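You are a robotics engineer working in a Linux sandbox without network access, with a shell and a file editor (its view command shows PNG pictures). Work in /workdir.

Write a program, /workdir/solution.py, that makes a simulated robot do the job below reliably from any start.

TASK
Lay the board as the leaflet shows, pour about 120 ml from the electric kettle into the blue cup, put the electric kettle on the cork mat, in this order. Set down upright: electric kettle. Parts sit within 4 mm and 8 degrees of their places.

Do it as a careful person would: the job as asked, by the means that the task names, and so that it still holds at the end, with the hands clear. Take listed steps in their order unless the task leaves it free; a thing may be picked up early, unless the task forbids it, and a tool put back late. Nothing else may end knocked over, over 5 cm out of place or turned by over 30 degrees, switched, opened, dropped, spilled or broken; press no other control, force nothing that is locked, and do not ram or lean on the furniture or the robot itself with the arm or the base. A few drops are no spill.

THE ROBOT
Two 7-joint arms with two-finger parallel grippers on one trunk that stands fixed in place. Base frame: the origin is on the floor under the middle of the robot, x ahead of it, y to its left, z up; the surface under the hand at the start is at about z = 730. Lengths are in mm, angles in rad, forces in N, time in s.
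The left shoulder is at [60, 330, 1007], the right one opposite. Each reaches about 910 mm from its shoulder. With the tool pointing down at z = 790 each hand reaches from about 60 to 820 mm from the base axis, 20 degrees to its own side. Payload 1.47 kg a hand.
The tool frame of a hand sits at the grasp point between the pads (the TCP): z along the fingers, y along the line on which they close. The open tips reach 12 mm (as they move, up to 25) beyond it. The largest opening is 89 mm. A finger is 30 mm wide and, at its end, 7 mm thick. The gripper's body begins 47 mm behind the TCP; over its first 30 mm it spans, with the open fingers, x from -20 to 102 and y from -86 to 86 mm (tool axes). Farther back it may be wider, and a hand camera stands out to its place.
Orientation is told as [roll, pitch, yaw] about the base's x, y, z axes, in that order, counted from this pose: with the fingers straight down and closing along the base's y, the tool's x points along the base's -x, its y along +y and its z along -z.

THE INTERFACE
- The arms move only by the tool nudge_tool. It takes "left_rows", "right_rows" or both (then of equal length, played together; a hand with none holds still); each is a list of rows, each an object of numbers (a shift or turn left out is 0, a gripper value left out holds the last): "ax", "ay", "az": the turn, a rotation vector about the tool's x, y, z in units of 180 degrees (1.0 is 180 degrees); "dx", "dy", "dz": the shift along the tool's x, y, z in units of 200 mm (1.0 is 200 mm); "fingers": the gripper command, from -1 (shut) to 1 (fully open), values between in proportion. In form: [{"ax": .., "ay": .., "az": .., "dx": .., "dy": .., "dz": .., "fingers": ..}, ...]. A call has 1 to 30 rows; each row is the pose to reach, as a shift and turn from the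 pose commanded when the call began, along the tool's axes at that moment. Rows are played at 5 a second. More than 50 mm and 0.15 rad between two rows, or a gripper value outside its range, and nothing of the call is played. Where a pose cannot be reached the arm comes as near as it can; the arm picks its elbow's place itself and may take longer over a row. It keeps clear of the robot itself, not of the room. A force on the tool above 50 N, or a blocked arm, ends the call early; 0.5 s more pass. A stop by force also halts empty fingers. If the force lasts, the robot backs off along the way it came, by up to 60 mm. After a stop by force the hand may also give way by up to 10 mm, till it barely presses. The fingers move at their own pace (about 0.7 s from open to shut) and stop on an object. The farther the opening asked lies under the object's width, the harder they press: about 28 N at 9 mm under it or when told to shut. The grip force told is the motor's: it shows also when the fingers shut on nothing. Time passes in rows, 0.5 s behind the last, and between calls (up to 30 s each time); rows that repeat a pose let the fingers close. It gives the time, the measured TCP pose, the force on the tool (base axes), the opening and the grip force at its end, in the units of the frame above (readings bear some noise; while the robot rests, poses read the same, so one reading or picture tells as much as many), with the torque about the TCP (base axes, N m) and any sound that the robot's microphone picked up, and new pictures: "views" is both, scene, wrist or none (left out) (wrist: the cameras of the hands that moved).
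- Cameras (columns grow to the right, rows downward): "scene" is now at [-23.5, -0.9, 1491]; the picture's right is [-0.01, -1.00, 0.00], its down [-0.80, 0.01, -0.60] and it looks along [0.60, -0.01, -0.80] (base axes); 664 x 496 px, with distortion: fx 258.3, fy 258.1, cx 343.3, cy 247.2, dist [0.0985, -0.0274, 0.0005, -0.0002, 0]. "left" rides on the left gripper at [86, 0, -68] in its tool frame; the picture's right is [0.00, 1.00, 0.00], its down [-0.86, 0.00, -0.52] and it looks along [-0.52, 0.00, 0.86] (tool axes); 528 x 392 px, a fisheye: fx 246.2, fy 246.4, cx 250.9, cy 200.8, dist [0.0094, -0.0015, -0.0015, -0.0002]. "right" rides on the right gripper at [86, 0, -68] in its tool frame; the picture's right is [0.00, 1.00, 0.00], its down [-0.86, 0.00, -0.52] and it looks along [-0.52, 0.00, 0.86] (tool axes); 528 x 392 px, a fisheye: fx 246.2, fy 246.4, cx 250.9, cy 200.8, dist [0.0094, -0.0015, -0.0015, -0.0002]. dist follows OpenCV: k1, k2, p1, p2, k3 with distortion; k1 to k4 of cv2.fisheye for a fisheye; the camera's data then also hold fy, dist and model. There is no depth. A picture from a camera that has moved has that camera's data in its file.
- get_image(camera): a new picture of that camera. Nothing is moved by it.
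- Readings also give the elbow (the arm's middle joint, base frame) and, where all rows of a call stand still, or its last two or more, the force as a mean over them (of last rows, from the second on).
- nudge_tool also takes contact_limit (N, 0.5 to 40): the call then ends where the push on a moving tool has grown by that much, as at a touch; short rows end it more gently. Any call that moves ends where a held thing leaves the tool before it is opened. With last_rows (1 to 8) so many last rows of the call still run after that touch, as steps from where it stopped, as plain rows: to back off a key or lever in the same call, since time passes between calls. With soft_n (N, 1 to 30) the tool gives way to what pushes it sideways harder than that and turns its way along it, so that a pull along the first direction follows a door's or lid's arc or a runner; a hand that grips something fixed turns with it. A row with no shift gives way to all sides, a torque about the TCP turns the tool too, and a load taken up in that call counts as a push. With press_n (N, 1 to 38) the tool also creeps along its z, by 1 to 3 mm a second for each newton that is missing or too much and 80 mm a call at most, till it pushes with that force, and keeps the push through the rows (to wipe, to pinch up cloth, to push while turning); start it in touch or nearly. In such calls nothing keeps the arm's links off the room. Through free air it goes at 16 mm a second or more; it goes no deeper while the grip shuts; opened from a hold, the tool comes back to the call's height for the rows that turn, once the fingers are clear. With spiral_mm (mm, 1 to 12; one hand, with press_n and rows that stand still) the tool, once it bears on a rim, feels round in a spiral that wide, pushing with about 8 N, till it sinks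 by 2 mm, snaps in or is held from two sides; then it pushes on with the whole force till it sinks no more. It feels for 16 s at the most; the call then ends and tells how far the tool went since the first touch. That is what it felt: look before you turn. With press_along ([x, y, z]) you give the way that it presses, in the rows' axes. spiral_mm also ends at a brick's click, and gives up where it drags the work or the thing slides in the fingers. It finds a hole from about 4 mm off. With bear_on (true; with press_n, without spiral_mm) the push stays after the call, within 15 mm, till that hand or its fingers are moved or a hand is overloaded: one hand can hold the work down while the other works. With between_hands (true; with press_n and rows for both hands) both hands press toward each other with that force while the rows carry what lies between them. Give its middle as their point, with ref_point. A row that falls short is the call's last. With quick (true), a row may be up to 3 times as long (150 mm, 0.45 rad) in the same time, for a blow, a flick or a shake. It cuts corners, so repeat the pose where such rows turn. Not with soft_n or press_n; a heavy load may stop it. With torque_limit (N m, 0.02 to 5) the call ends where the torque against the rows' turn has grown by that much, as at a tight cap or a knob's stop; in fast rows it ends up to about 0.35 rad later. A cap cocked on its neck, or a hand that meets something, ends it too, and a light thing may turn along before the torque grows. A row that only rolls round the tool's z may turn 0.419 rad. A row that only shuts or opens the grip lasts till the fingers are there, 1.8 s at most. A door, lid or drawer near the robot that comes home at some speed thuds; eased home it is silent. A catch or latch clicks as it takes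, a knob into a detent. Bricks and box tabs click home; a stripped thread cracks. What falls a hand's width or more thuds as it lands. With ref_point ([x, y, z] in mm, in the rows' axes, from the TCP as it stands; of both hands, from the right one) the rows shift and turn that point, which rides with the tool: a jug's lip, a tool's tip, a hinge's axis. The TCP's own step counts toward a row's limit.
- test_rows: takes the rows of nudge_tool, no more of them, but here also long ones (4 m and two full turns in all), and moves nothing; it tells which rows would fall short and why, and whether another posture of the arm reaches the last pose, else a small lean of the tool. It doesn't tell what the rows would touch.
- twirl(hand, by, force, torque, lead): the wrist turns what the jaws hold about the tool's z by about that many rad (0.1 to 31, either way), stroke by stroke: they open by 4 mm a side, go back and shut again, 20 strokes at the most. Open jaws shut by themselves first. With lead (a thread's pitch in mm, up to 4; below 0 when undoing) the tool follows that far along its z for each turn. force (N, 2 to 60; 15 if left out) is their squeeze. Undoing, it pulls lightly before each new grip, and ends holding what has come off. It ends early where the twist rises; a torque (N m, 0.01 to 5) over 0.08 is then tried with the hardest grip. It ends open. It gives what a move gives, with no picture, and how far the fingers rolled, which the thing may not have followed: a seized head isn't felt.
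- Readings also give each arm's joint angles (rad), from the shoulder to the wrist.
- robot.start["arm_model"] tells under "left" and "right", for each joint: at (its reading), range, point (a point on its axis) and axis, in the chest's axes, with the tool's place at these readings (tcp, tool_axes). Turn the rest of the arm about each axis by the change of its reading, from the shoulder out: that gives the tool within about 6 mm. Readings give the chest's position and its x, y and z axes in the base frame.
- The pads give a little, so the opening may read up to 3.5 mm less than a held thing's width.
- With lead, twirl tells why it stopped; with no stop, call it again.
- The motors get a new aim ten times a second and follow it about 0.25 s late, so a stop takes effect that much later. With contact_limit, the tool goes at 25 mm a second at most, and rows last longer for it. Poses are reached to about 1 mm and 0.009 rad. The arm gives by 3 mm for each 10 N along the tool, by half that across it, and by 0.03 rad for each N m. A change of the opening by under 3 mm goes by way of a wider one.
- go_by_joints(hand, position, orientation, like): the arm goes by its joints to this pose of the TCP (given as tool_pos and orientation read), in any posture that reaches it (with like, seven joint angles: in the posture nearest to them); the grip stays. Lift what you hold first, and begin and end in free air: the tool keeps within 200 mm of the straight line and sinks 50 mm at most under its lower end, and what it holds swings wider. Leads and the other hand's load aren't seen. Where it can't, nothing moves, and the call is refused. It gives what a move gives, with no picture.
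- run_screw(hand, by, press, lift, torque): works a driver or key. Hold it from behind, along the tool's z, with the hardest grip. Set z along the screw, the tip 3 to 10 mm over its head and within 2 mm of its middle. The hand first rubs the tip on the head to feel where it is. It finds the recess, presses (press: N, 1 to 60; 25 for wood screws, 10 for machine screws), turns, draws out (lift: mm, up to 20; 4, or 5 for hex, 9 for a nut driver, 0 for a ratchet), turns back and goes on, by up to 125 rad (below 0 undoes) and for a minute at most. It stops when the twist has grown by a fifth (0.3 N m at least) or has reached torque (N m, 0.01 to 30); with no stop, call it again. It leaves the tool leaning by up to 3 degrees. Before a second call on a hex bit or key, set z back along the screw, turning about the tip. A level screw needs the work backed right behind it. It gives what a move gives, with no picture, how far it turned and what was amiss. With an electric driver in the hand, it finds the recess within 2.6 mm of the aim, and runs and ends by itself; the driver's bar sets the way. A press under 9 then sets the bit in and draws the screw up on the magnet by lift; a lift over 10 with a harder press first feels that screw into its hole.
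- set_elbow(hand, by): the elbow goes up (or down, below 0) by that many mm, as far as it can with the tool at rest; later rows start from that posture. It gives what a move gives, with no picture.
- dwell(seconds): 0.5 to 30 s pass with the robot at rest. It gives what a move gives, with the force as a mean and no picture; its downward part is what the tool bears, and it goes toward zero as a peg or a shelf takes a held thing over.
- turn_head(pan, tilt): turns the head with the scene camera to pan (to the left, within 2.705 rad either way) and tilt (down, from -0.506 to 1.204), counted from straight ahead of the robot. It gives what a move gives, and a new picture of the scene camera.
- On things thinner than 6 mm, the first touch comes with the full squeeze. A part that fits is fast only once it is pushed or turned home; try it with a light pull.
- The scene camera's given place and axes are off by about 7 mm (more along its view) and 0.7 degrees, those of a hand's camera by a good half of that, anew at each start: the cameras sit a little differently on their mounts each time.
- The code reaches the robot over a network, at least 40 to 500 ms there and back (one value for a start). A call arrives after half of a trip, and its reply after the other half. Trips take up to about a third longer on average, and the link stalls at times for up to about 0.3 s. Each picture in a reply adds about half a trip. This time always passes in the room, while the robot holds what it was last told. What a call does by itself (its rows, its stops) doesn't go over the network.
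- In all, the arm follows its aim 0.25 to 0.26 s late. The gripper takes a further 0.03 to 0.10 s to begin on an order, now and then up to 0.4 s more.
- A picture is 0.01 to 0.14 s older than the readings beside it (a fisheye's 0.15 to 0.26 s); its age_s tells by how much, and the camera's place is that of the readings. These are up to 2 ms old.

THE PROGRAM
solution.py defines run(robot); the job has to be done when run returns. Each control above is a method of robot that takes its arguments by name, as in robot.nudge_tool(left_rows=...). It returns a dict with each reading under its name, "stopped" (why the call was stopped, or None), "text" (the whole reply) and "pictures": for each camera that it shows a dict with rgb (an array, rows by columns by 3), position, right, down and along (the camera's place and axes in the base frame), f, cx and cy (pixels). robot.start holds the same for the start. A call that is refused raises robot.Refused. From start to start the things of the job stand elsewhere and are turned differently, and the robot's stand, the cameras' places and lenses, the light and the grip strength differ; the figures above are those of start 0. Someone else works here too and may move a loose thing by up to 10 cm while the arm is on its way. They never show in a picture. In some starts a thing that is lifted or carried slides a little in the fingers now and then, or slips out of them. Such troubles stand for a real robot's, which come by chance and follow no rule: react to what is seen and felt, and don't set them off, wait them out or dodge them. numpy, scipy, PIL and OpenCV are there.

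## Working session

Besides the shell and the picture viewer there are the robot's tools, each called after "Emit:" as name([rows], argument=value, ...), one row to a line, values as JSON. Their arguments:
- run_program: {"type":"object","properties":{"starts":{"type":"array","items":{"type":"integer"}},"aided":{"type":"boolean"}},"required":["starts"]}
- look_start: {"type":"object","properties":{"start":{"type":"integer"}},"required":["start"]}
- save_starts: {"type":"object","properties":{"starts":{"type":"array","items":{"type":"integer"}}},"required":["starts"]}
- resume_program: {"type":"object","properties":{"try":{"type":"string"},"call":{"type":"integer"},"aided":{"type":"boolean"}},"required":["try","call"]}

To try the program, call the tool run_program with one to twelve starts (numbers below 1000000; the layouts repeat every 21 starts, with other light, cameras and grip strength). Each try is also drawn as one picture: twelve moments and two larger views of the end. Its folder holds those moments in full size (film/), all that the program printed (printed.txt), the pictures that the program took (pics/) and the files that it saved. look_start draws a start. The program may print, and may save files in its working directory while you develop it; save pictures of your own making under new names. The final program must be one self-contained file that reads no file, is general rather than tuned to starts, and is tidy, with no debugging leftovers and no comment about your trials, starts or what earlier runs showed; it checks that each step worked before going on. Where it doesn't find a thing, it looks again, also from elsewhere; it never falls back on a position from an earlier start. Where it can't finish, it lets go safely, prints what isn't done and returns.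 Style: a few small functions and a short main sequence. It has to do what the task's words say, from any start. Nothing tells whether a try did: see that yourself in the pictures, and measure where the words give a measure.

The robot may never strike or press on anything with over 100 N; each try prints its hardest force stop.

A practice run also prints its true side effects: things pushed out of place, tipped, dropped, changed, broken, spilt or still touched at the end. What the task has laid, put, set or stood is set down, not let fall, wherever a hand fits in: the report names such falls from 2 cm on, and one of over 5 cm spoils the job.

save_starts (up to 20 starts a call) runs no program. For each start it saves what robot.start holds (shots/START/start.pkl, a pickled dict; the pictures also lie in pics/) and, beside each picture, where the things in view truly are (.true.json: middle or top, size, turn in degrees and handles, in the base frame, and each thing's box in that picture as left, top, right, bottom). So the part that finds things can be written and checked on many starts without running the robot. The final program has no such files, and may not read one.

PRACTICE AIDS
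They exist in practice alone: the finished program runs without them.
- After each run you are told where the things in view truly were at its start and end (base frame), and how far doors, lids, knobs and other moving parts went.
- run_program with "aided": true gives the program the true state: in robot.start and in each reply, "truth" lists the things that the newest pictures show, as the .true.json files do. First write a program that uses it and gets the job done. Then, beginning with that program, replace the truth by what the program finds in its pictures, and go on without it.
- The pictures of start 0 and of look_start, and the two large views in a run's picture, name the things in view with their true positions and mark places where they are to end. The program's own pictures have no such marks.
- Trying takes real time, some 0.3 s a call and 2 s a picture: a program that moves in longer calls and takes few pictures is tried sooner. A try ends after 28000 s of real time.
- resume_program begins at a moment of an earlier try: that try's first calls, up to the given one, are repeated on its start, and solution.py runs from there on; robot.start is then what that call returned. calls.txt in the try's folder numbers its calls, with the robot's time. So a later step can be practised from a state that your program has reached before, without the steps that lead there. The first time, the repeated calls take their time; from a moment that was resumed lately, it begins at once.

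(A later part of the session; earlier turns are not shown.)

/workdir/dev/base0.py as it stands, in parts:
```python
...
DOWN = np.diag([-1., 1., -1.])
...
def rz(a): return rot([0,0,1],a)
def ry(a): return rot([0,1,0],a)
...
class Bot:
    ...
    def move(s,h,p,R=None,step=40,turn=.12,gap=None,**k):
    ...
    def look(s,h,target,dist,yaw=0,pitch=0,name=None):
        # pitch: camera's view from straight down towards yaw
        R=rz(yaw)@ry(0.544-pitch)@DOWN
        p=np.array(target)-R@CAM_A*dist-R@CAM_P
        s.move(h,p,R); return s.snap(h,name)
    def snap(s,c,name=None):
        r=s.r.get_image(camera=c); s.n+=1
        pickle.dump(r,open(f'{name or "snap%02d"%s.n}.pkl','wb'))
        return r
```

```bash
cd /workdir; ls runs/003_start0 runs/003_start0/*/; cat runs/003_start0/calls.txt | cut -c1-200; grep move runs/003_start0/printed.txt | cut -c1-200
```

```text
runs/003_start0:
calls.txt
film
film.png
pics
printed.txt
snap01.pkl
snap02.pkl
snap03.pkl
snap04.pkl
snap05.pkl
snap06.pkl
snap07.pkl
snap08.pkl
snap09.pkl
snap10.pkl
snap11.pkl
snap12.pkl
snap13.pkl
snap14.pkl
snap15.pkl
solution.py

runs/003_start0/film/:
00_0s.png
01_5s.png
02_11s.png
03_11s.png
04_17s.png
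05_22s.png
06_29s.png
07_37s.png
08_43s.png
09_43s.png
10_48s.png
11_52s.png

runs/003_start0/pics/:
000_left.json
000_left.png
000_right.json
000_right.png
000_scene.json
000_scene.png
003_scene.json
003_scene.png
005_left.json
005_left.png
007_left.json
007_left.png
010_left.json
010_left.png
012_left.json
012_left.png
016_left.json
016_left.png
018_left.json
018_left.png
020_left.json
020_left.png
024_left.json
024_left.png
028_left.json
028_left.png
030_left.json
030_left.png
034_right.json
034_right.png
038_right.json
038_right.png
041_right.json
041_right.png
043_right.json
043_right.png
1 2.0 s nudge_tool
2 4.5 s nudge_tool
3 4.7 s get_image
4 7.3 s nudge_tool
5 7.5 s get_image
6 9.3 s nudge_tool
7 9.5 s get_image
8 11.1 s nudge_tool
9 11.3 s get_image
10 13.2 s nudge_tool
11 13.4 s get_image
12 15.4 s nudge_tool
13 16.9 s nudge_tool
14 17.1 s get_image
15 18.9 s nudge_tool
16 19.1 s get_image
17 20.6 s nudge_tool
18 20.8 s get_image
19 22.0 s nudge_tool
20 23.1 s nudge_tool
21 23.2 s get_image
22 25.2 s nudge_tool
23 29.2 s nudge_tool
24 29.4 s get_image
25 32.9 s nudge_tool
26 33.1 s get_image
27 36.7 s nudge_tool
28 40.1 s nudge_tool
29 40.3 s get_image
30 42.9 s nudge_tool
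31 45.0 s nudge_tool
32 45.1 s get_image
33 48.3 s nudge_tool
34 48.4 s get_image
35 51.8 s nudge_tool
36 52.0 s get_image
move left [ 330  450 1157] -> [ 329.9  450.9 1156.4] ang err 0.004 F [0.0, 0.1, 0.4] T [0.01, -0.03, 0.03] gap 88.7 0.0 None
move right [ 330 -450 1157] -> [ 328.6 -450.1 1156.4] ang err 0.005 F [0.2, 1.1, -0.8] T [-0.02, -0.01, 0.01] gap 89.1 0.1 None
move left [ 570.6  210.  1052.9] -> [ 572.4  210.  1054.8] ang err 0.008 F [0.9, 0.7, -0.2] T [-0.07, 0.01, -0.03] gap 88.7 0.1 None
move left [668.3 210.  970.1] -> [670.7 208.5 969.7] ang err 0.006 F [0.2, 0.1, -0.1] T [-0.03, 0.02, -0.01] gap 88.7 0.1 None
move left [708.7 100.  916.6] -> [706.4  99.  915.3] ang err 0.005 F [0.1, -0.7, -0.6] T [0.0, 0.04, 0.02] gap 88.7 0.1 None
move left [708.7 300.  916.6] -> [706.4 300.4 918.9] ang err 0.007 F [-0.4, -0.2, -1.1] T [0.0, -0.01, 0.02] gap 88.7 0.1 None
move left [ 500  300 1000] -> [501.  297.1 999.2] ang err 0.013 F [0.4, 0.9, -1.1] T [0.02, 0.02, -0.03] gap 88.7 0.0 None
move left [582.5 329.  934.4] -> [580.6 330.7 934.5] ang err 0.009 F [0.3, -0.7, -0.2] T [0.04, 0.0, -0.02] gap 88.7 0.1 None
move left [449.5 220.  964.2] -> [453.3 219.  962. ] ang err 0.004 F [0.4, 0.5, -0.2] T [-0.03, 0.08, 0.01] gap 88.7 0.0 None
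move left [406.6 171.  887.1] -> [405.2 171.5 888.4] ang err 0.011 F [-0.2, 1.1, 0.1] T [0.0, -0.04, 0.01] gap 88.7 0.0 None
move left [400 200 950] -> [397.9 200.4 949.7] ang err 0.005 F [0.4, -0.9, -0.2] T [0.03, 0.02, -0.02] gap 88.7 0.0 None
move left [356.1 264.  935. ] -> [356.8 264.2 935.8] ang err 0.006 F [0.4, -0.4, 0.2] T [0.02, -0.03, -0.03] gap 88.7 0.1 None
move left [400 200 950] -> [401.  201.1 950. ] ang err 0.004 F [0.1, 1.1, -0.6] T [-0.02, 0.01, 0.02] gap 88.7 0.0 None
move left [504.4 -33.  902.3] -> [506.  -32.6 903.1] ang err 0.003 F [0.1, 0.4, -0.7] T [0.0, 0.02, 0.0] gap 88.7 0.0 None
move left [453.6  -8.6 875.1] -> [451.7 -11.3 874.8] ang err 0.002 F [0.0, 0.0, 0.0] T [-0.04, -0.05, 0.01] gap 88.7 0.1 None
move left [ 330  450 1100] -> [ 329.3  451.3 1099.4] ang err 0.011 F [-1.0, 0.5, -0.3] T [-0.03, -0.07, -0.02] gap 88.7 0.0 None
move right [429.8 -50.5 871.7] -> [429.5 -49.3 872.1] ang err 0.004 F [0.1, -0.2, -0.4] T [-0.01, -0.01, -0.01] gap 89.1 0.1 None
move right [ 450 -300 1100] -> [ 452.8 -300.4 1099. ] ang err 0.003 F [-0.4, -0.7, 0.1] T [-0.03, 0.01, 0.0] gap 89.1 0.1 None
move right [ 708.4 -495.  1099.8] -> [ 628.4 -433.6 1098.3] ang err 0.077 F [0.7, 0.1, 0.5] T [0.02, -0.01, 0.02] gap 89.1 0.0 None
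move right [ 708.  -361.3 1042.9] -> [ 708.7 -361.8 1044.9] ang err 0.007 F [-0.3, 0.2, -0.9] T [0.01, 0.0, 0.02] gap 89.1 0.0 None
move right [ 708.  -628.7 1042.9] -> [ 707.9 -511.1 1042.1] ang err 1.061 F [0.1, 0.8, -0.1] T [-0.05, -0.02, -0.02] gap 89.1 0.2 None
[{'name': 'serving board', 'centre': [466.0, -33.0, 750.0], 'size': [200.0, 170.0, 40.0], 'yaw': 116.0, 'tilt': 0, 'foot_top_z': [730.0, 770.0]}, {'name': 'drink stick', 'centre': [402.0, 264.0, 790.0
```

View /workdir/runs/003_start0/film.png

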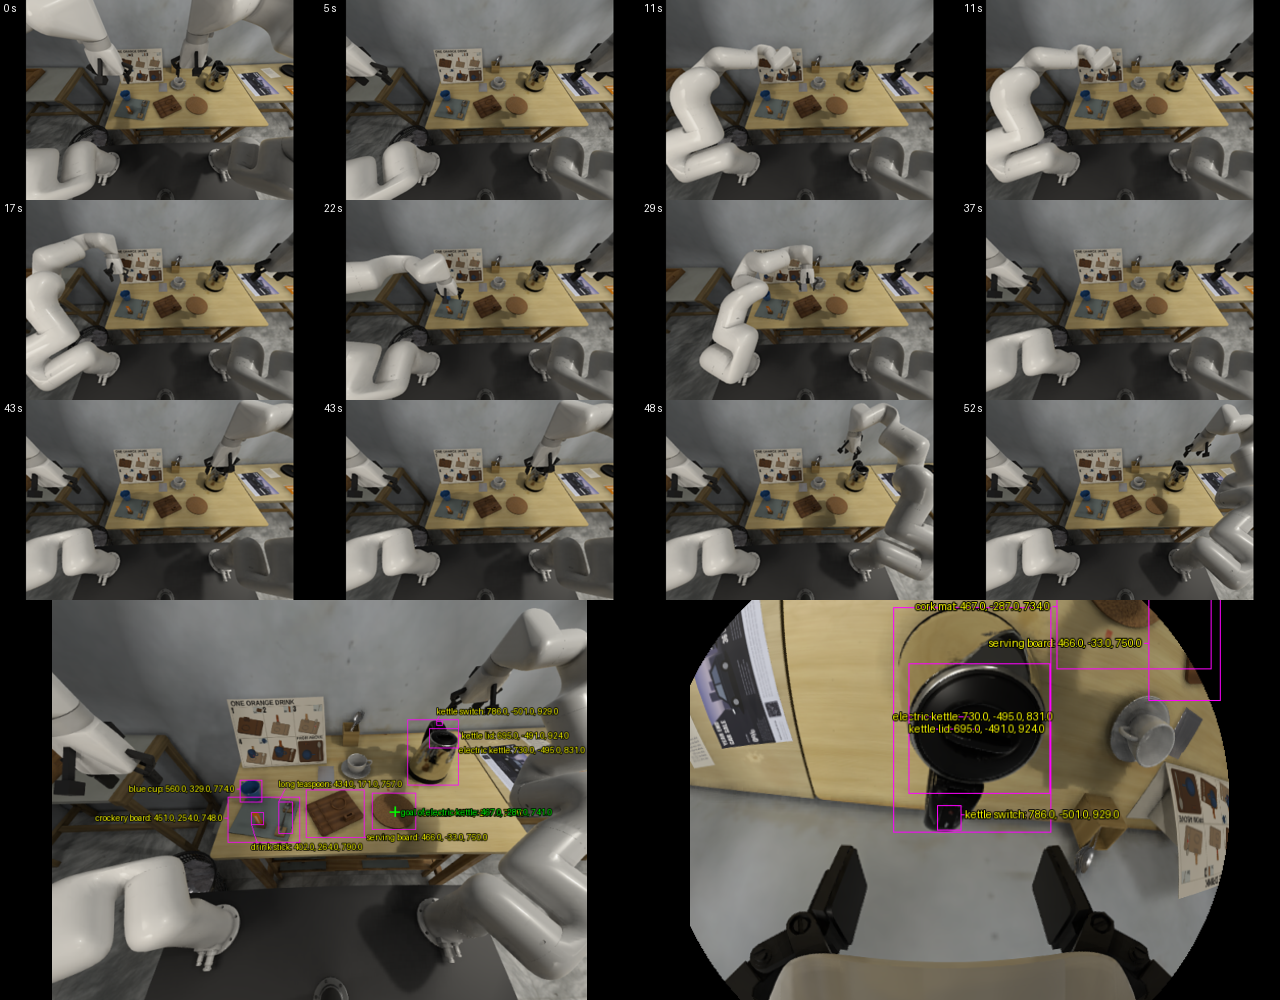

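```bash
cd /workdir; cat > mont.py <<'E'
import sys,pickle
from PIL import Image, ImageDraw
# mont.py out cols scale rot files...
out,cols,sc,rot=sys.argv[1],int(sys.argv[2]),float(sys.argv[3]),int(sys.argv[4])
ims=[]
for f in sys.argv[5:]:
    crop=None
    if '@' in f: f,c=f.split('@'); crop=tuple(map(int,c.split(',')))
    if f.endswith('pkl'):
        r=pickle.load(open(f,'rb')); im=Image.fromarray(list(r['pictures'].values())[0]['rgb'] if 'pictures' in r else r['rgb'])
    else: im=Image.open(f).convert('RGB')
    if crop: im=im.crop(crop)
    if rot: im=im.rotate(180)
    im=im.resize((int(im.width*sc),int(im.height*sc)),Image.LANCZOS)
    ImageDraw.Draw(im).text((2,2),f[-28:],fill=(255,255,0))
    ims.append(im)
w=max(i.width for i in ims);h=max(i.height for i in ims)
W=Image.new('RGB',(w*cols,h*((len(ims)+cols-1)//cols)))
for k,i in enumerate(ims): W.paste(i,(k%cols*w,k//cols*h))
W.save(out)
E
R=runs/003_start0; python3 mont.py pics/a.png 1 3 1 $R/snap03.pkl@60,40,460,340
```

```text
(no output)
```

View /workdir/pics/a.png

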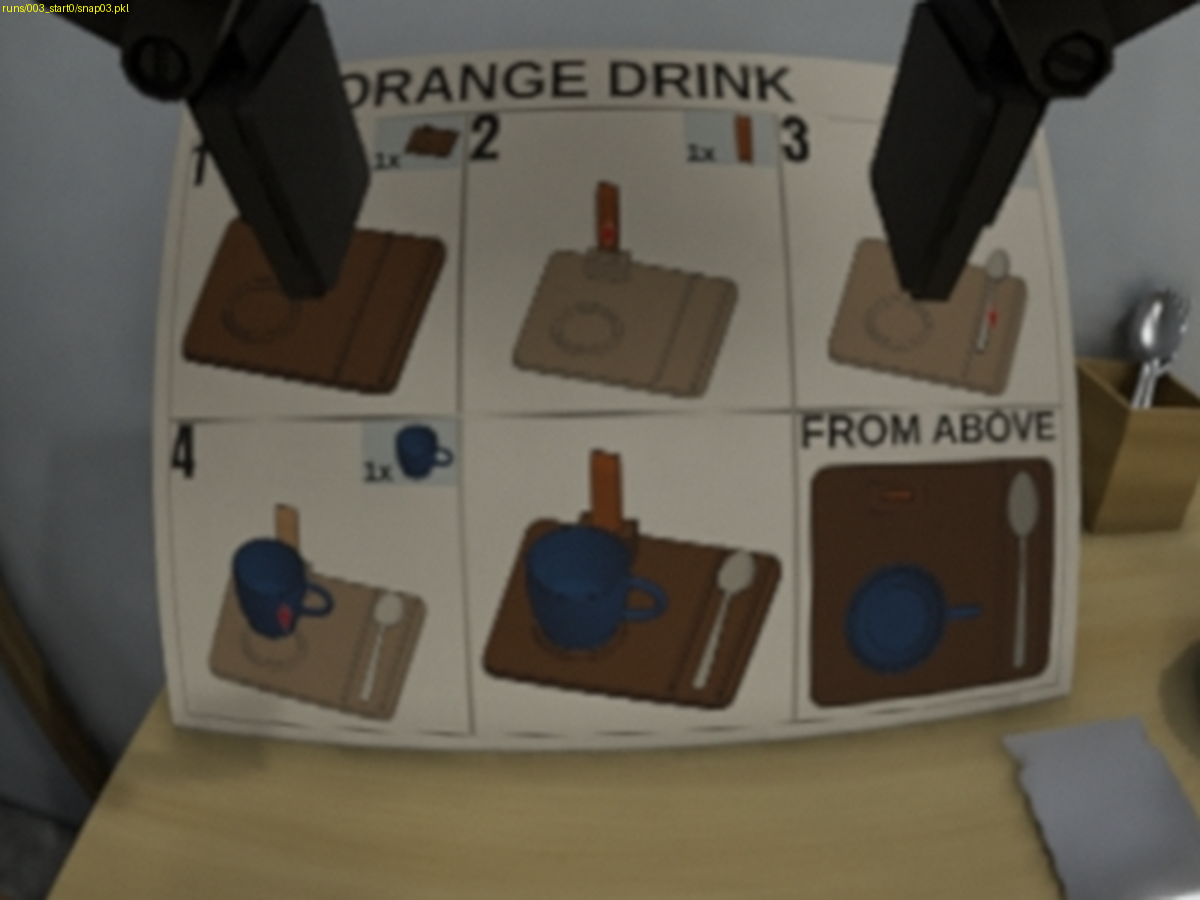

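```bash
cd /workdir; R=runs/003_start0; python3 mont.py pics/a.png 3 1.6 1 $(for i in 04 06 07 08 09 10 11 12 14; do echo $R/snap$i.pkl@90,60,420,340; done)
```

```text
(no output)
```

View /workdir/pics/a.png

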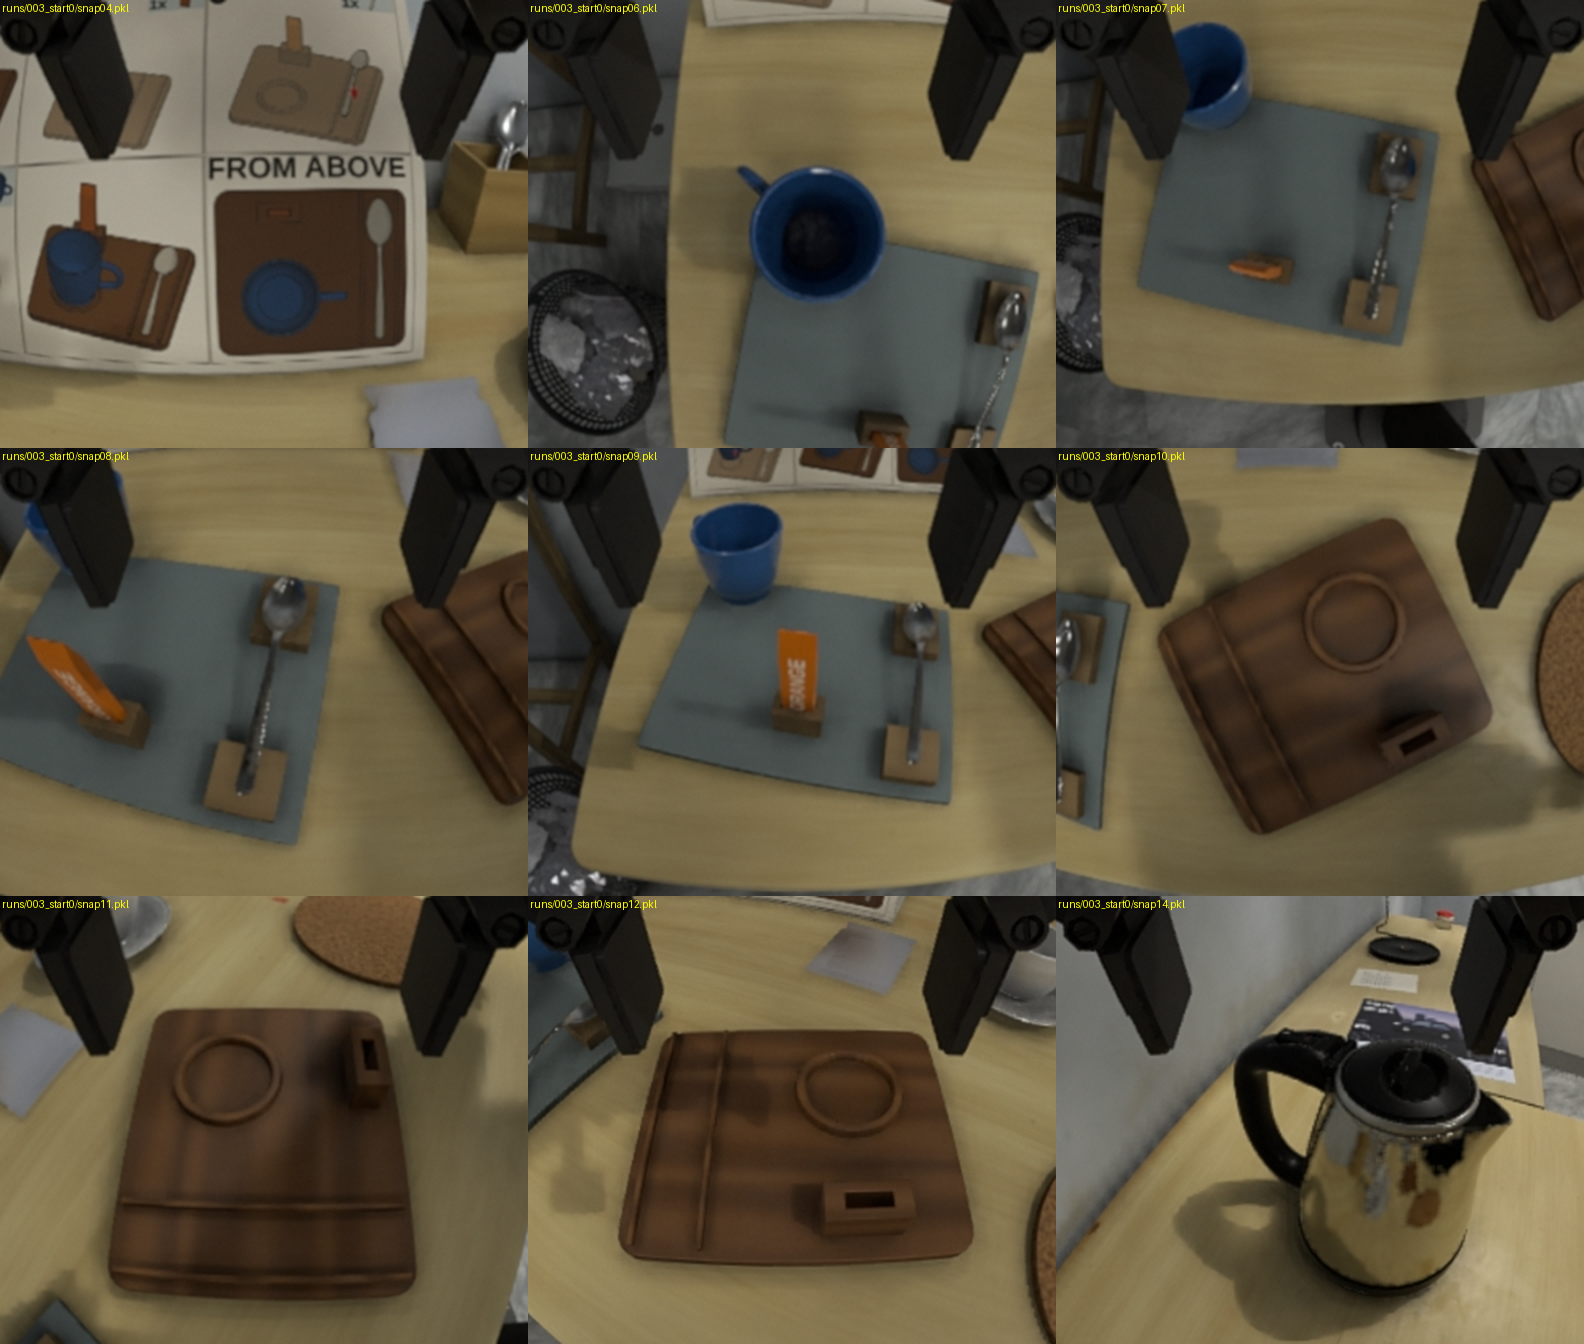

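```bash
cd /workdir; cat > dev/cam.py <<'E'
import numpy as np, cv2, pickle
from scipy.spatial.transform import Rotation as Rot
def load(f):
    r=pickle.load(open(f,'rb')); p=dict(list(r['pictures'].values())[0]); p['reply']=r; return p
def axes(p): return np.array([p['right'],p['down'],p['along']],float).T
def project(p,P,off=np.zeros(6)):
    A=axes(p); c=np.array(p['position'])+A@off[:3]; A=A@Rot.from_rotvec(off[3:6]).as_matrix()
    q=(np.asarray(P,float)-c)@A; k=p['dist']
    if p['model']=='fisheye':
        r=np.hypot(q[...,0],q[...,1])+1e-9; t=np.arctan2(r,q[...,2]); t2=t*t
        s=t*(1+t2*(k[0]+t2*(k[1]+t2*(k[2]+t2*k[3]))))/r; x,y=q[...,0]*s,q[...,1]*s
    else:
        a,b=q[...,0]/q[...,2],q[...,1]/q[...,2]; r2=a*a+b*b; s=1+r2*(k[0]+r2*(k[1]+r2*k[4]))
        x=a*s+2*k[2]*a*b+k[3]*(r2+2*a*a); y=b*s+k[2]*(r2+2*b*b)+2*k[3]*a*b
    return np.stack([x*p['f']+p['cx'],y*p['fy']+p['cy']],-1)
def ortho(p,o,ex,ey,xr,yr,s=4,off=np.zeros(6),grid=10,gain=1.):
    X,Y=np.meshgrid(np.arange(xr[0],xr[1],1/s),np.arange(yr[1],yr[0],-1/s))
    uv=project(p,np.array(o)+X[...,None]*np.array(ex)+Y[...,None]*np.array(ey),off).astype(np.float32)
    im=cv2.remap(p['rgb'],uv[...,0],uv[...,1],cv2.INTER_CUBIC)
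    im=(255*(im/255.)**(1/gain)).astype(np.uint8)
    if grid:
        for x in range(int(np.ceil(xr[0]/grid))*grid,int(xr[1]),grid):
            for y in range(int(np.ceil(yr[0]/grid))*grid,int(yr[1]),grid):
                u,v=int(round((x-xr[0])*s)),int(round((yr[1]-y)*s))
                cv2.circle(im,(u,v),2 if x%50==0 and y%50==0 else 1,(0,255,0) if x%50==0 or y%50==0 else (0,255,255),-1)
                if x%50==0 and y%50==0: cv2.putText(im,f'{x},{y}',(u+3,v-3),0,.35,(255,255,0))
    return im
def save(f,*ims):
    h=max(i.shape[0] for i in ims)
    cv2.imwrite(f,np.hstack([np.pad(i,((0,h-i.shape[0]),(0,0),(0,0))) for i in ims])[...,::-1])
def dirs(deg):
    a=np.radians(deg); return np.array([np.cos(a),np.sin(a),0]),np.array([-np.sin(a),np.cos(a),0])
E
cat dev/base0.py > solution.py; cat >> solution.py <<'E'
def run(robot):
    b=Bot(robot)
    T={t['name']:t for t in robot.start['truth']}
    b.move('left',[330,450,1157]); b.move('right',[330,-450,1157])
    r=b.snap('scene')
    T.update({t['name']:t for t in r['truth']})
    c=T['blue cup']; k=T['electric kettle']
    print(c)
    if k['centre'][0]==601:
        b.look('right',[601,-349,840],330,0.087,1.0)
        b.look('right',[601,-349,840],290,0.087,1.57)
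        b.look('right',[606,-410,880],240,0.087,1.57)
        b.look('right',[595,-260,900],240,0.087,1.57)
        b.move('right',[450,-350,1050],ry(-.5)@DOWN)
        b.look('right',[603,-370,920],250,0.087,0.4)
        b.look('right',[603,-370,920],230,0.087,0.0)
        b.move('right',[560,-520,1050],rz(1.2)@DOWN)
        b.look('right',[610,-457,870],250,1.657,0.8)
        print(b.last['text'])
        b.look('right',[610,-457,850],220,1.3,1.3)
    else:
        b.look('left',c['centre'],260,0,0.1)
        b.look('left',c['centre'],260,0,0.7)
        r=b.look('left',c['centre'],260,-1.3,0.9)
        print([t for t in r['truth'] if t['name']=='blue cup'])
E
```

```text
(no output)
```

Emit:
run_program(starts=[7,19,15,2,6], aided=true)

```text
start 7: the program ran to its end; ended at 26 s after 21 calls; force stops 0; side effects: none; picture: runs/004_start7/film.png
truly, at the start (base frame, mm): serving board middle [395.0, 11.0, 750.0], turned 122.0 degrees; drink stick middle [311.0, 285.0, 790.0], turned -85.0 degrees; long teaspoon middle [369.0, 205.0, 757.0], turned 5.0 degrees; blue cup middle [314.0, 394.0, 774.0], turned 20.0 degrees; electric kettle middle [601.0, -349.0, 831.0], turned -85.0 degrees; cork mat middle [312.0, -258.0, 734.0], turned -17.0 degrees; kettle lid middle [598.0, -314.0, 924.0], turned to -0.0 degrees (shut 0.0, open 82.0); crockery board middle [361.0, 290.0, 748.0], turned -85.0 degrees; cup middle [614.0, -117.0, 767.0], turned -86.0 degrees; kettle switch middle [606.0, -405.0, 929.0], turned to -0.0 degrees (shut 0.0, open 14.0); saucer middle [613.0, -100.0, 741.0], turned -90.0 degrees; silver sachet middle [587.0, 48.0, 733.0]
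truly, at the end (base frame, mm): serving board middle [395.0, 11.0, 750.0], turned 122.0 degrees; drink stick middle [311.0, 285.0, 790.0], turned -85.0 degrees; long teaspoon middle [369.0, 205.0, 757.0], turned 5.0 degrees; blue cup middle [314.0, 394.0, 774.0], turned 20.0 degrees; electric kettle middle [601.0, -349.0, 831.0], turned -85.0 degrees; cork mat middle [312.0, -258.0, 734.0], turned -17.0 degrees; kettle switch middle [606.0, -405.0, 929.0], turned to -0.0 degrees (shut 0.0, open 14.0); kettle lid middle [598.0, -314.0, 924.0], turned to -0.0 degrees (shut 0.0, open 82.0); cup middle [614.0, -117.0, 767.0], turned -86.0 degrees; saucer middle [613.0, -100.0, 741.0], turned -90.0 degrees
truly, parts that move: kettle lid turns from 0 (shut) to 82 (open) degrees: -0 at the start, -0 to -0 on the way, -0 at the end; kettle switch turns from 0 (shut) to 14 (open) degrees: -0 at the start, -0 to -0 on the way, -0 at the end
0.1 -449.9 1158.5] ang err 0.000 F [0.2, -0.4, 0.3] T [-0.01, -0.01, 0.01] gap 89.1 0.1 None
{'name': 'blue cup', 'centre': [314.0, 394.0, 774.0], 'size': [110.0, 80.0, 72.0], 'yaw': 20.0, 'tilt': 0, 'foot_top_z': [738.0, 810.0]}
move right [ 431.1 -363.8  995.1] -> [ 431.9 -365.8  994.2] ang err 0.004 F [-0.5, 0.2, -0.4] T [0.0, 0.03, 0.0] gap 89.1 0.0 None
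move right [ 414.4 -365.3  878.5] -> [ 414.1 -363.3  878.4] ang err 0.004 F [-0.3, -0.5, -0.2] T [-0.01, 0.01, 0.0] gap 89.1 0.0 None
move right [ 469.2 -421.9  918.5] -> [ 468.6 -422.6  918.5] ang err 0.004 F [0.7, -0.8, 0.3] T [0.01, -0.01, 0.0] gap 89.1 0.1 None
move right [ 458.2 -271.9  938.5] -> [ 459.5 -272.5  937.7] ang err 0.007 F [-0.3, -1.0, 0.6] T [-0.01, -0.02, 0.0] gap 89.1 0.1 None
move right [ 450 -350 1050] -> [ 449.2 -349.1 1051.1] ang err 0.003 F [0.3, 0.3, 0.2] T [-0.01, -0.01, 0.0] gap 89.1 0.1 None
move right [ 581.1 -371.9 1070.6] -> [ 582.2 -372.7 1070.6] ang err 0.011 F [0.1, 0.4, 0.0] T [0.01, -0.01, 0.02] gap 89.1 0.1 None
move right [ 641.2 -366.7 1047.3] -> [ 612.9 -367.2 1056.7] ang err 0.183 F [-0.4, -0.7, -0.7] T [0.01, -0.02, 0.01] gap 89.1 0.0 None
move right [ 560 -520 1050] -> [ 600.8 -401.9 1054.9] ang err 0.910 F [-0.2, -0.4, -0.6] T [0.04, 0.02, 0.0] gap 89.1 0.1 None
move right [ 616.8 -535.6 1000.2] -> [ 600.6 -402.3 1053.8] ang err 1.410 F [-0.3, -0.5, -0.8] T [0.0, 0.03, 0.03] gap 89.1 0.1 None
clock: 24.5
left_tool_pos: [332.0, 449.1, 1156.9]
left_orientation: [0.0, 0.0, 0.0]
left_force: [0.5, -0.7, 0.5]
left_wrist_torque: [0.03, -0.02, -0.01]
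left_finger_gap: 88.6
left_finger_force: 0.1
left_joint angles: [0.958, -0.925, -0.658, 1.946, -0.553, 1.946, -2.843]
left_elbow: [-34.6, 518.2, 1217.5]
right_tool_pos: [600.6, -402.3, 1053.8]
right_orientation: [0.037, 0.286, 0.339]
right_force: [-0.3, -0.5, -0.8]
right_wrist_torque: [0.0, 0.03, 0.03]
right_finger_gap: 89.1
right_finger_force: 0.1
right_joint angles: [2.55, -1.276, -1.005, 0.902, -1.611, 2.478, -3.065]
right_elbow: [312.8, -444.6, 1120.0]
right hand out of reach, approached as far as the arm can: row 1 (row 1: joint 7 at its end (1 is at the shoulder); short by 11.0 mm and 0.105 rad)
right joints allow a turn about the tool's z of: [6.109, 0.0]
chest position: [0.0, 0.0, 1006.9]
chest axes: [[1.0, 0.0, 0.0], [0.0, 1.0, 0.0], [0.0, 0.0, 1.0]]
head pan, tilt: [0.003, 0.97]
move right [ 582.5 -556.   918.4] -> [ 598.8 -410.  1047.2] ang err 1.326 F [1.0, 0.1, -0.5] T [0.04, -0.01, 0.01] gap 89.1 0.1 None

start 19: the program ran to its end; ended at 14 s after 9 calls; force stops 0; side effects: none; picture: runs/004_start19/film.png
truly, at the start (base frame, mm): serving board middle [365.0, -17.0, 750.0], turned -72.0 degrees; drink stick middle [281.0, 303.0, 790.0], turned -99.0 degrees; long teaspoon middle [317.0, 211.0, 757.0], turned -9.0 degrees; blue cup middle [508.0, 331.0, 758.0], turned 73.0 degrees; electric kettle middle [713.0, -418.0, 831.0], turned 108.0 degrees; cork mat middle [393.0, -299.0, 734.0], turned -175.0 degrees; crockery board middle [330.0, 295.0, 748.0], turned -99.0 degrees; cup middle [614.0, -117.0, 767.0], turned -86.0 degrees; saucer middle [613.0, -100.0, 741.0], turned -90.0 degrees; kettle switch middle [695.0, -364.0, 929.0], turned to -0.0 degrees (shut 0.0, open 14.0); silver sachet middle [587.0, 48.0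, 733.0]
truly, at the end (base frame, mm): serving board middle [365.0, -17.0, 750.0], turned -72.0 degrees; drink stick middle [281.0, 303.0, 790.0], turned -99.0 degrees; long teaspoon middle [317.0, 211.0, 757.0], turned -9.0 degrees; blue cup middle [508.0, 331.0, 758.0], turned 73.0 degrees; electric kettle middle [713.0, -418.0, 831.0], turned 108.0 degrees; cork mat middle [393.0, -299.0, 734.0], turned -175.0 degrees; crockery board middle [330.0, 295.0, 748.0], turned -99.0 degrees; serving leaflet middle [738.0, 259.0, 863.0], turned -86.0 degrees; silver sachet middle [587.0, 48.0, 733.0]; kettle switch middle [695.0, -364.0, 929.0], turned to -0.0 degrees (shut 0.0, open 14.0)
truly, parts that move: kettle switch turns from 0 (shut) to 14 (open) degrees: -0 at the start, -0 to -0 on the way, -0 at the end
move left [ 330  450 1157] -> [ 329.7  449.8 1156.9] ang err 0.004 F [-1.0, -0.5, 0.9] T [0.03, 0.01, 0.0] gap 88.7 0.0 None
move right [ 330 -450 1157] -> [ 330.4 -448.2 1156.5] ang err 0.000 F [-0.5, -0.2, 0.6] T [0.03, -0.01, 0.03] gap 88.6 0.1 None
{'name': 'blue cup', 'centre': [508.0, 331.0, 758.0], 'size': [110.0, 80.0, 72.0], 'yaw': 73.0, 'tilt': 84, 'foot_top_z': [692.0, 824.0]}
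move left [530.5 331.  918.4] -> [530.9 331.5 920. ] ang err 0.005 F [-0.4, -0.1, 0.0] T [0.02, -0.01, 0.01] gap 88.7 0.1 None
move left [436. 331. 903.] -> [435.9 329.9 902.6] ang err 0.009 F [0.0, -0.1, 0.0] T [0.01, 0.0, 0.01] gap 88.7 0.0 None
move left [481.4 426.7 885.8] -> [459.  380.5 894.7] ang err 0.627 F [0.1, 0.0, 0.5] T [0.01, 0.04, -0.01] gap 88.7 0.0 None
[{'name': 'blue cup', 'centre': [508.0, 331.0, 758.0], 'size': [110.0, 80.0, 72.0], 'yaw': 73.0, 'tilt': 84, 'foot_top_z': [692.0, 824.0]}]

start 15: the program ran to its end; ended at 11 s after 9 calls; force stops 0; side effects: none; picture: runs/004_start15/film.png
truly, at the start (base frame, mm): serving board middle [350.0, 26.0, 750.0], turned -24.0 degrees; drink stick middle [268.0, 299.0, 790.0], turned -86.0 degrees; long teaspoon middle [325.0, 219.0, 757.0], turned 4.0 degrees; blue cup middle [459.0, 376.0, 764.0], turned -13.0 degrees; electric kettle middle [727.0, -433.0, 831.0], turned -88.0 degrees; cork mat middle [409.0, -296.0, 734.0], turned -18.0 degrees; crockery board middle [318.0, 303.0, 748.0], turned -86.0 degrees; cup middle [614.0, -117.0, 767.0], turned -86.0 degrees
truly, at the end (base frame, mm): serving board middle [350.0, 26.0, 750.0], turned -24.0 degrees; drink stick middle [268.0, 299.0, 790.0], turned -86.0 degrees; long teaspoon middle [325.0, 219.0, 757.0], turned 4.0 degrees; blue cup middle [459.0, 376.0, 764.0], turned -13.0 degrees; electric kettle middle [727.0, -433.0, 831.0], turned -88.0 degrees; cork mat middle [409.0, -296.0, 734.0], turned -18.0 degrees; crockery board middle [318.0, 303.0, 748.0], turned -86.0 degrees; serving leaflet middle [737.0, 210.0, 863.0], turned -83.0 degrees; silver sachet middle [587.0, 48.0, 733.0]
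move left [ 330  450 1157] -> [ 329.4  449.7 1155.9] ang err 0.003 F [-0.3, -1.0, -0.4] T [0.05, 0.03, -0.01] gap 88.7 0.1 None
move right [ 330 -450 1157] -> [ 331.2 -450.6 1155.9] ang err 0.004 F [-0.5, 0.4, 0.1] T [-0.05, -0.01, 0.01] gap 89.0 0.1 None
{'name': 'blue cup', 'centre': [459.0, 376.0, 764.0], 'size': [110.0, 80.0, 72.0], 'yaw': -13.0, 'tilt': 38, 'foot_top_z': [697.0, 830.0]}
move left [481.5 376.  924.4] -> [480.9 375.5 923.7] ang err 0.006 F [1.3, -1.1, -0.9] T [-0.01, -0.02, 0.03] gap 88.7 0.0 None
move left [387. 376. 909.] -> [388.8 376.6 910.1] ang err 0.008 F [-0.3, -0.8, -0.3] T [-0.03, -0.05, 0.0] gap 88.7 0.1 None
move left [432.4 471.7 891.8] -> [408.  420.  902.8] ang err 0.707 F [-0.5, -0.5, -0.2] T [-0.04, 0.02, 0.02] gap 88.7 0.0 None
[{'name': 'blue cup', 'centre': [459.0, 376.0, 764.0], 'size': [110.0, 80.0, 72.0], 'yaw': -13.0, 'tilt': 38, 'foot_top_z': [697.0, 830.0]}]

start 2: the program ran to its end; ended at 12 s after 9 calls; force stops 0; side effects: none; picture: runs/004_start2/film.png
truly, at the start (base frame, mm): serving board middle [354.0, -79.0, 750.0], turned 144.0 degrees; drink stick middle [337.0, 193.0, 790.0], turned -83.0 degrees; long teaspoon middle [398.0, 114.0, 757.0], turned 7.0 degrees; blue cup middle [476.0, 299.0, 774.0], turned -124.0 degrees; electric kettle middle [684.0, -465.0, 831.0], turned -50.0 degrees; cork mat middle [349.0, -404.0, 734.0], turned 67.0 degrees; crockery board middle [387.0, 199.0, 748.0], turned -83.0 degrees
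truly, at the end (base frame, mm): serving board middle [354.0, -79.0, 750.0], turned 144.0 degrees; drink stick middle [337.0, 193.0, 790.0], turned -83.0 degrees; long teaspoon middle [398.0, 114.0, 757.0], turned 7.0 degrees; blue cup middle [476.0, 299.0, 774.0], turned -124.0 degrees; electric kettle middle [684.0, -465.0, 831.0], turned -50.0 degrees; cork mat middle [349.0, -404.0, 734.0], turned 67.0 degrees; crockery board middle [387.0, 199.0, 748.0], turned -83.0 degrees; serving leaflet middle [710.0, 191.0, 863.0], turned -79.0 degrees; kettle lid middle [661.0, -439.0, 924.0], turned to -0.0 degrees (shut 0.0, open 82.0); silver sachet middle [587.0, -2.0, 733.0]
truly, parts that move: kettle lid turns from 0 (shut) to 82 (open) degrees: -0 at the start, -0 to -0 on the way, -0 at the end
move left [ 330  450 1157] -> [ 327.2  448.9 1157. ] ang err 0.003 F [0.6, 0.3, -0.6] T [0.03, 0.05, -0.02] gap 88.8 0.0 None
move right [ 330 -450 1157] -> [ 327.6 -452.1 1156.6] ang err 0.004 F [0.4, 0.0, 0.0] T [0.01, 0.02, 0.0] gap 88.8 0.2 None
{'name': 'blue cup', 'centre': [476.0, 299.0, 774.0], 'size': [110.0, 80.0, 72.0], 'yaw': -124.0, 'tilt': 15, 'foot_top_z': [721.0, 827.0]}
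move left [498.5 299.  934.4] -> [501.6 302.5 935.7] ang err 0.007 F [-0.2, -0.7, 0.8] T [0.07, -0.02, 0.01] gap 88.8 0.1 None
move left [404. 299. 919.] -> [403.7 296.5 917.8] ang err 0.009 F [0.3, -0.4, 0.3] T [-0.04, -0.02, 0.02] gap 88.8 0.0 None
move left [449.4 394.7 901.8] -> [431.  353.1 907.2] ang err 0.530 F [0.5, 0.5, -0.5] T [-0.05, 0.0, 0.01] gap 88.8 0.0 None
[{'name': 'blue cup', 'centre': [476.0, 299.0, 774.0], 'size': [110.0, 80.0, 72.0], 'yaw': -124.0, 'tilt': 15, 'foot_top_z': [721.0, 827.0]}]

start 6: the program ran to its end; ended at 11 s after 9 calls; force stops 0; side effects: none; picture: runs/004_start6/film.png
truly, at the start (base frame, mm): serving board middle [411.0, 57.0, 750.0], turned -177.0 degrees; drink stick middle [327.0, 371.0, 790.0], turned -90.0 degrees; long teaspoon middle [378.0, 286.0, 757.0], turned 0.0 degrees; blue cup middle [485.0, 459.0, 772.0], turned -93.0 degrees; electric kettle middle [765.0, -399.0, 831.0], turned 70.0 degrees; cork mat middle [457.0, -323.0, 734.0], turned 53.0 degrees; crockery board middle [377.0, 371.0, 748.0], turned -90.0 degrees; cup middle [664.0, -67.0, 767.0], turned -86.0 degrees
truly, at the end (base frame, mm): serving board middle [411.0, 57.0, 750.0], turned -177.0 degrees; drink stick middle [327.0, 371.0, 790.0], turned -90.0 degrees; long teaspoon middle [378.0, 286.0, 757.0], turned 0.0 degrees; blue cup middle [485.0, 459.0, 772.0], turned -93.0 degrees; electric kettle middle [765.0, -399.0, 831.0], turned 70.0 degrees; cork mat middle [457.0, -323.0, 734.0], turned 53.0 degrees; crockery board middle [377.0, 371.0, 748.0], turned -90.0 degrees; serving leaflet middle [773.0, 266.0, 863.0], turned -75.0 degrees
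move left [ 330  450 1157] -> [ 329.7  450.5 1158.4] ang err 0.004 F [-0.2, -0.4, 0.2] T [0.02, -0.01, 0.0] gap 88.8 0.0 None
move right [ 330 -450 1157] -> [ 328.5 -450.6 1155.9] ang err 0.004 F [0.2, 0.5, 0.4] T [-0.02, 0.05, 0.02] gap 88.6 0.0 None
{'name': 'blue cup', 'centre': [485.0, 459.0, 772.0], 'size': [110.0, 80.0, 72.0], 'yaw': -93.0, 'tilt': 17, 'foot_top_z': [725.0, 819.0]}
move left [507.5 459.  932.4] -> [504.7 457.2 933. ] ang err 0.005 F [0.9, 0.2, -0.1] T [0.0, -0.02, -0.03] gap 88.8 0.1 None
move left [413. 459. 917.] -> [416.9 461.5 918.7] ang err 0.003 F [0.2, -0.7, 0.0] T [-0.01, 0.04, 0.01] gap 88.8 0.0 None
move left [458.4 554.7 899.8] -> [430.3 492.2 910.3] ang err 0.876 F [0.0, 0.4, -1.0] T [-0.03, 0.06, 0.01] gap 88.8 0.0 None
[{'name': 'blue cup', 'centre': [485.0, 459.0, 772.0], 'size': [110.0, 80.0, 72.0], 'yaw': -93.0, 'tilt': 17, 'foot_top_z': [725.0, 819.0]}]
```

```bash
cd /workdir; cat > /tmp/a.py <<'E'
import sys; sys.path.insert(0,'dev')
from cam import *
ex,ey=dirs(-85); o=np.array([601,-349,730.])-36.5*ex
print(o)
R='runs/004_start7/'
a=ortho(load(R+'snap04.pkl'),o,ex,[0,0,1],(20,180),(-5,215),s=4,gain=2)
b=ortho(load(R+'snap05.pkl'),o,ex,[0,0,1],(-110,-30),(-5,215),s=4,gain=1.5)
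c=ortho(load(R+'snap07.pkl'),o+[0,0,190],-ey,ex,(-75,75),(-100,170),s=3.26,gain=2)
save('pics/a.png',b,a,c)
E
python3 /tmp/a.py; python3 mont.py pics/b.png 4 2 1 $(for i in 02 03 ; do for s in 19 15 2 6; do echo runs/004_start$s/snap$i.pkl@160,120,340,280; done; done)
```

```text
[ 597.81881539 -312.63889352  730.        ]
```

View /workdir/pics/a.png

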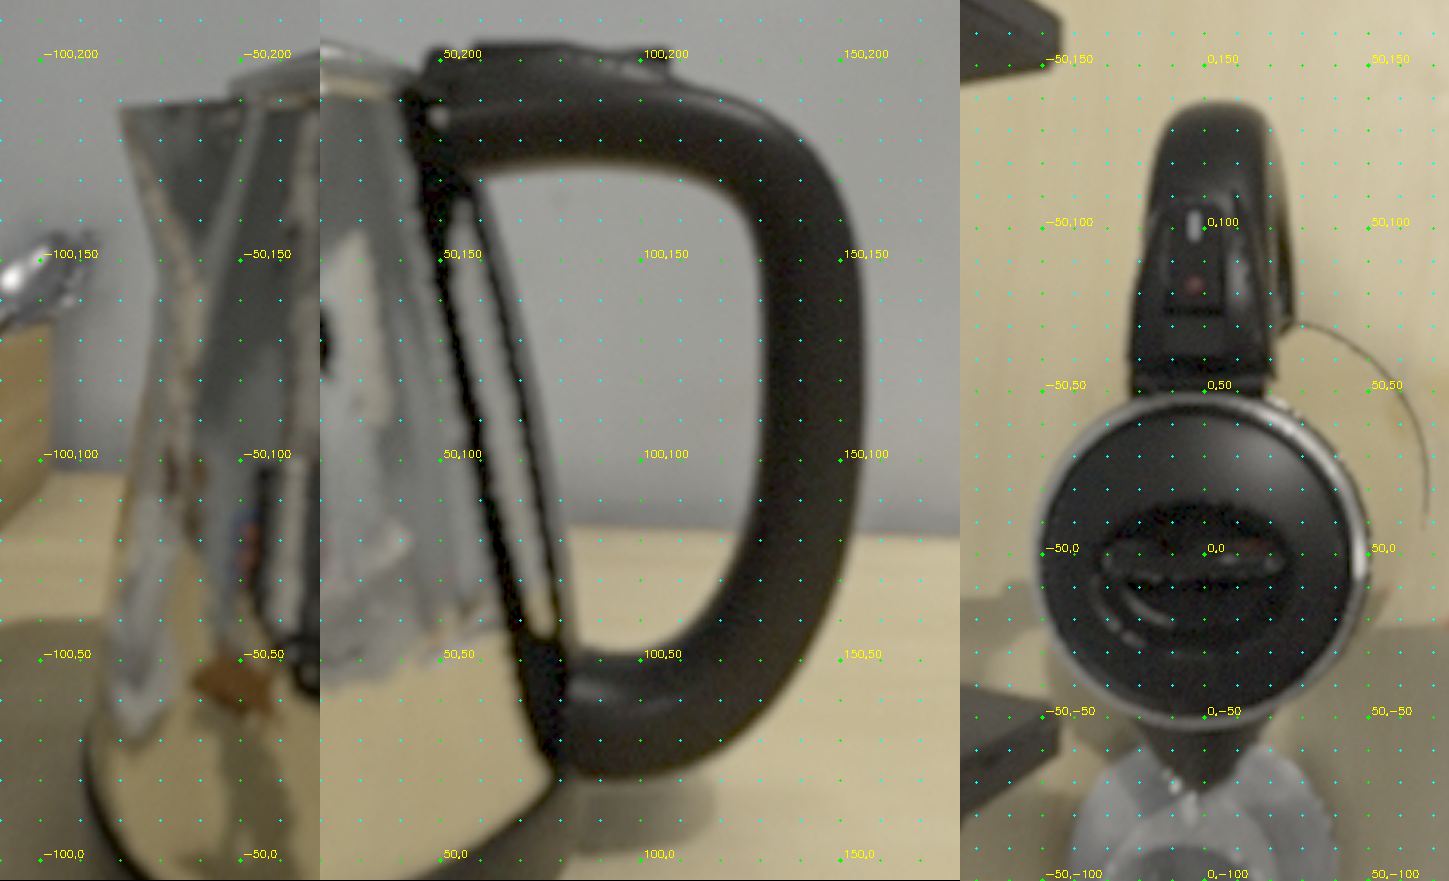

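View /workdir/pics/b.png

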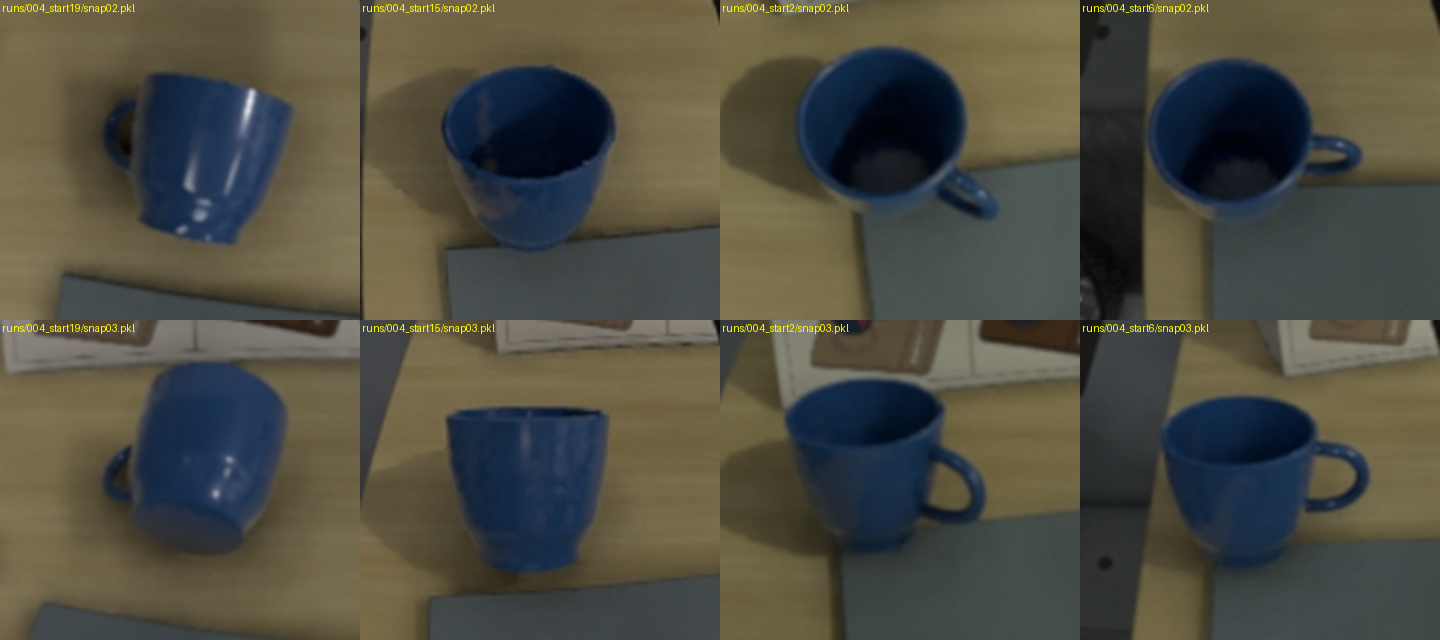

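```bash
cd /workdir; cat > /tmp/a.py <<'E'
import sys; sys.path.insert(0,'dev')
from cam import *
R='runs/003_start0/'
ex,ey=dirs(116); o=np.array([466,-33,730.])
a=ortho(load(R+'snap10.pkl'),o+[0,0,12],ex,ey,(-110,110),(-95,95),s=3.5,gain=1.6)
p=load(R+'snap04.pkl')
print([t for t in p['reply']['truth'] if 'leaf' in t['name']])
b=ortho(load(R+'snap12.pkl'),o+[0,0,12],ex,ey,(-110,110),(-95,95),s=3.5,gain=1.6)
save('pics/a.png',a,b)
E
python3 /tmp/a.py
```

```text
[{'name': 'serving leaflet', 'centre': [847.0, 208.0, 863.0], 'size': [420.0, 193.0, 265.0], 'yaw': -87.0, 'tilt': 0, 'foot_top_z': [730.0, 995.0]}]
```

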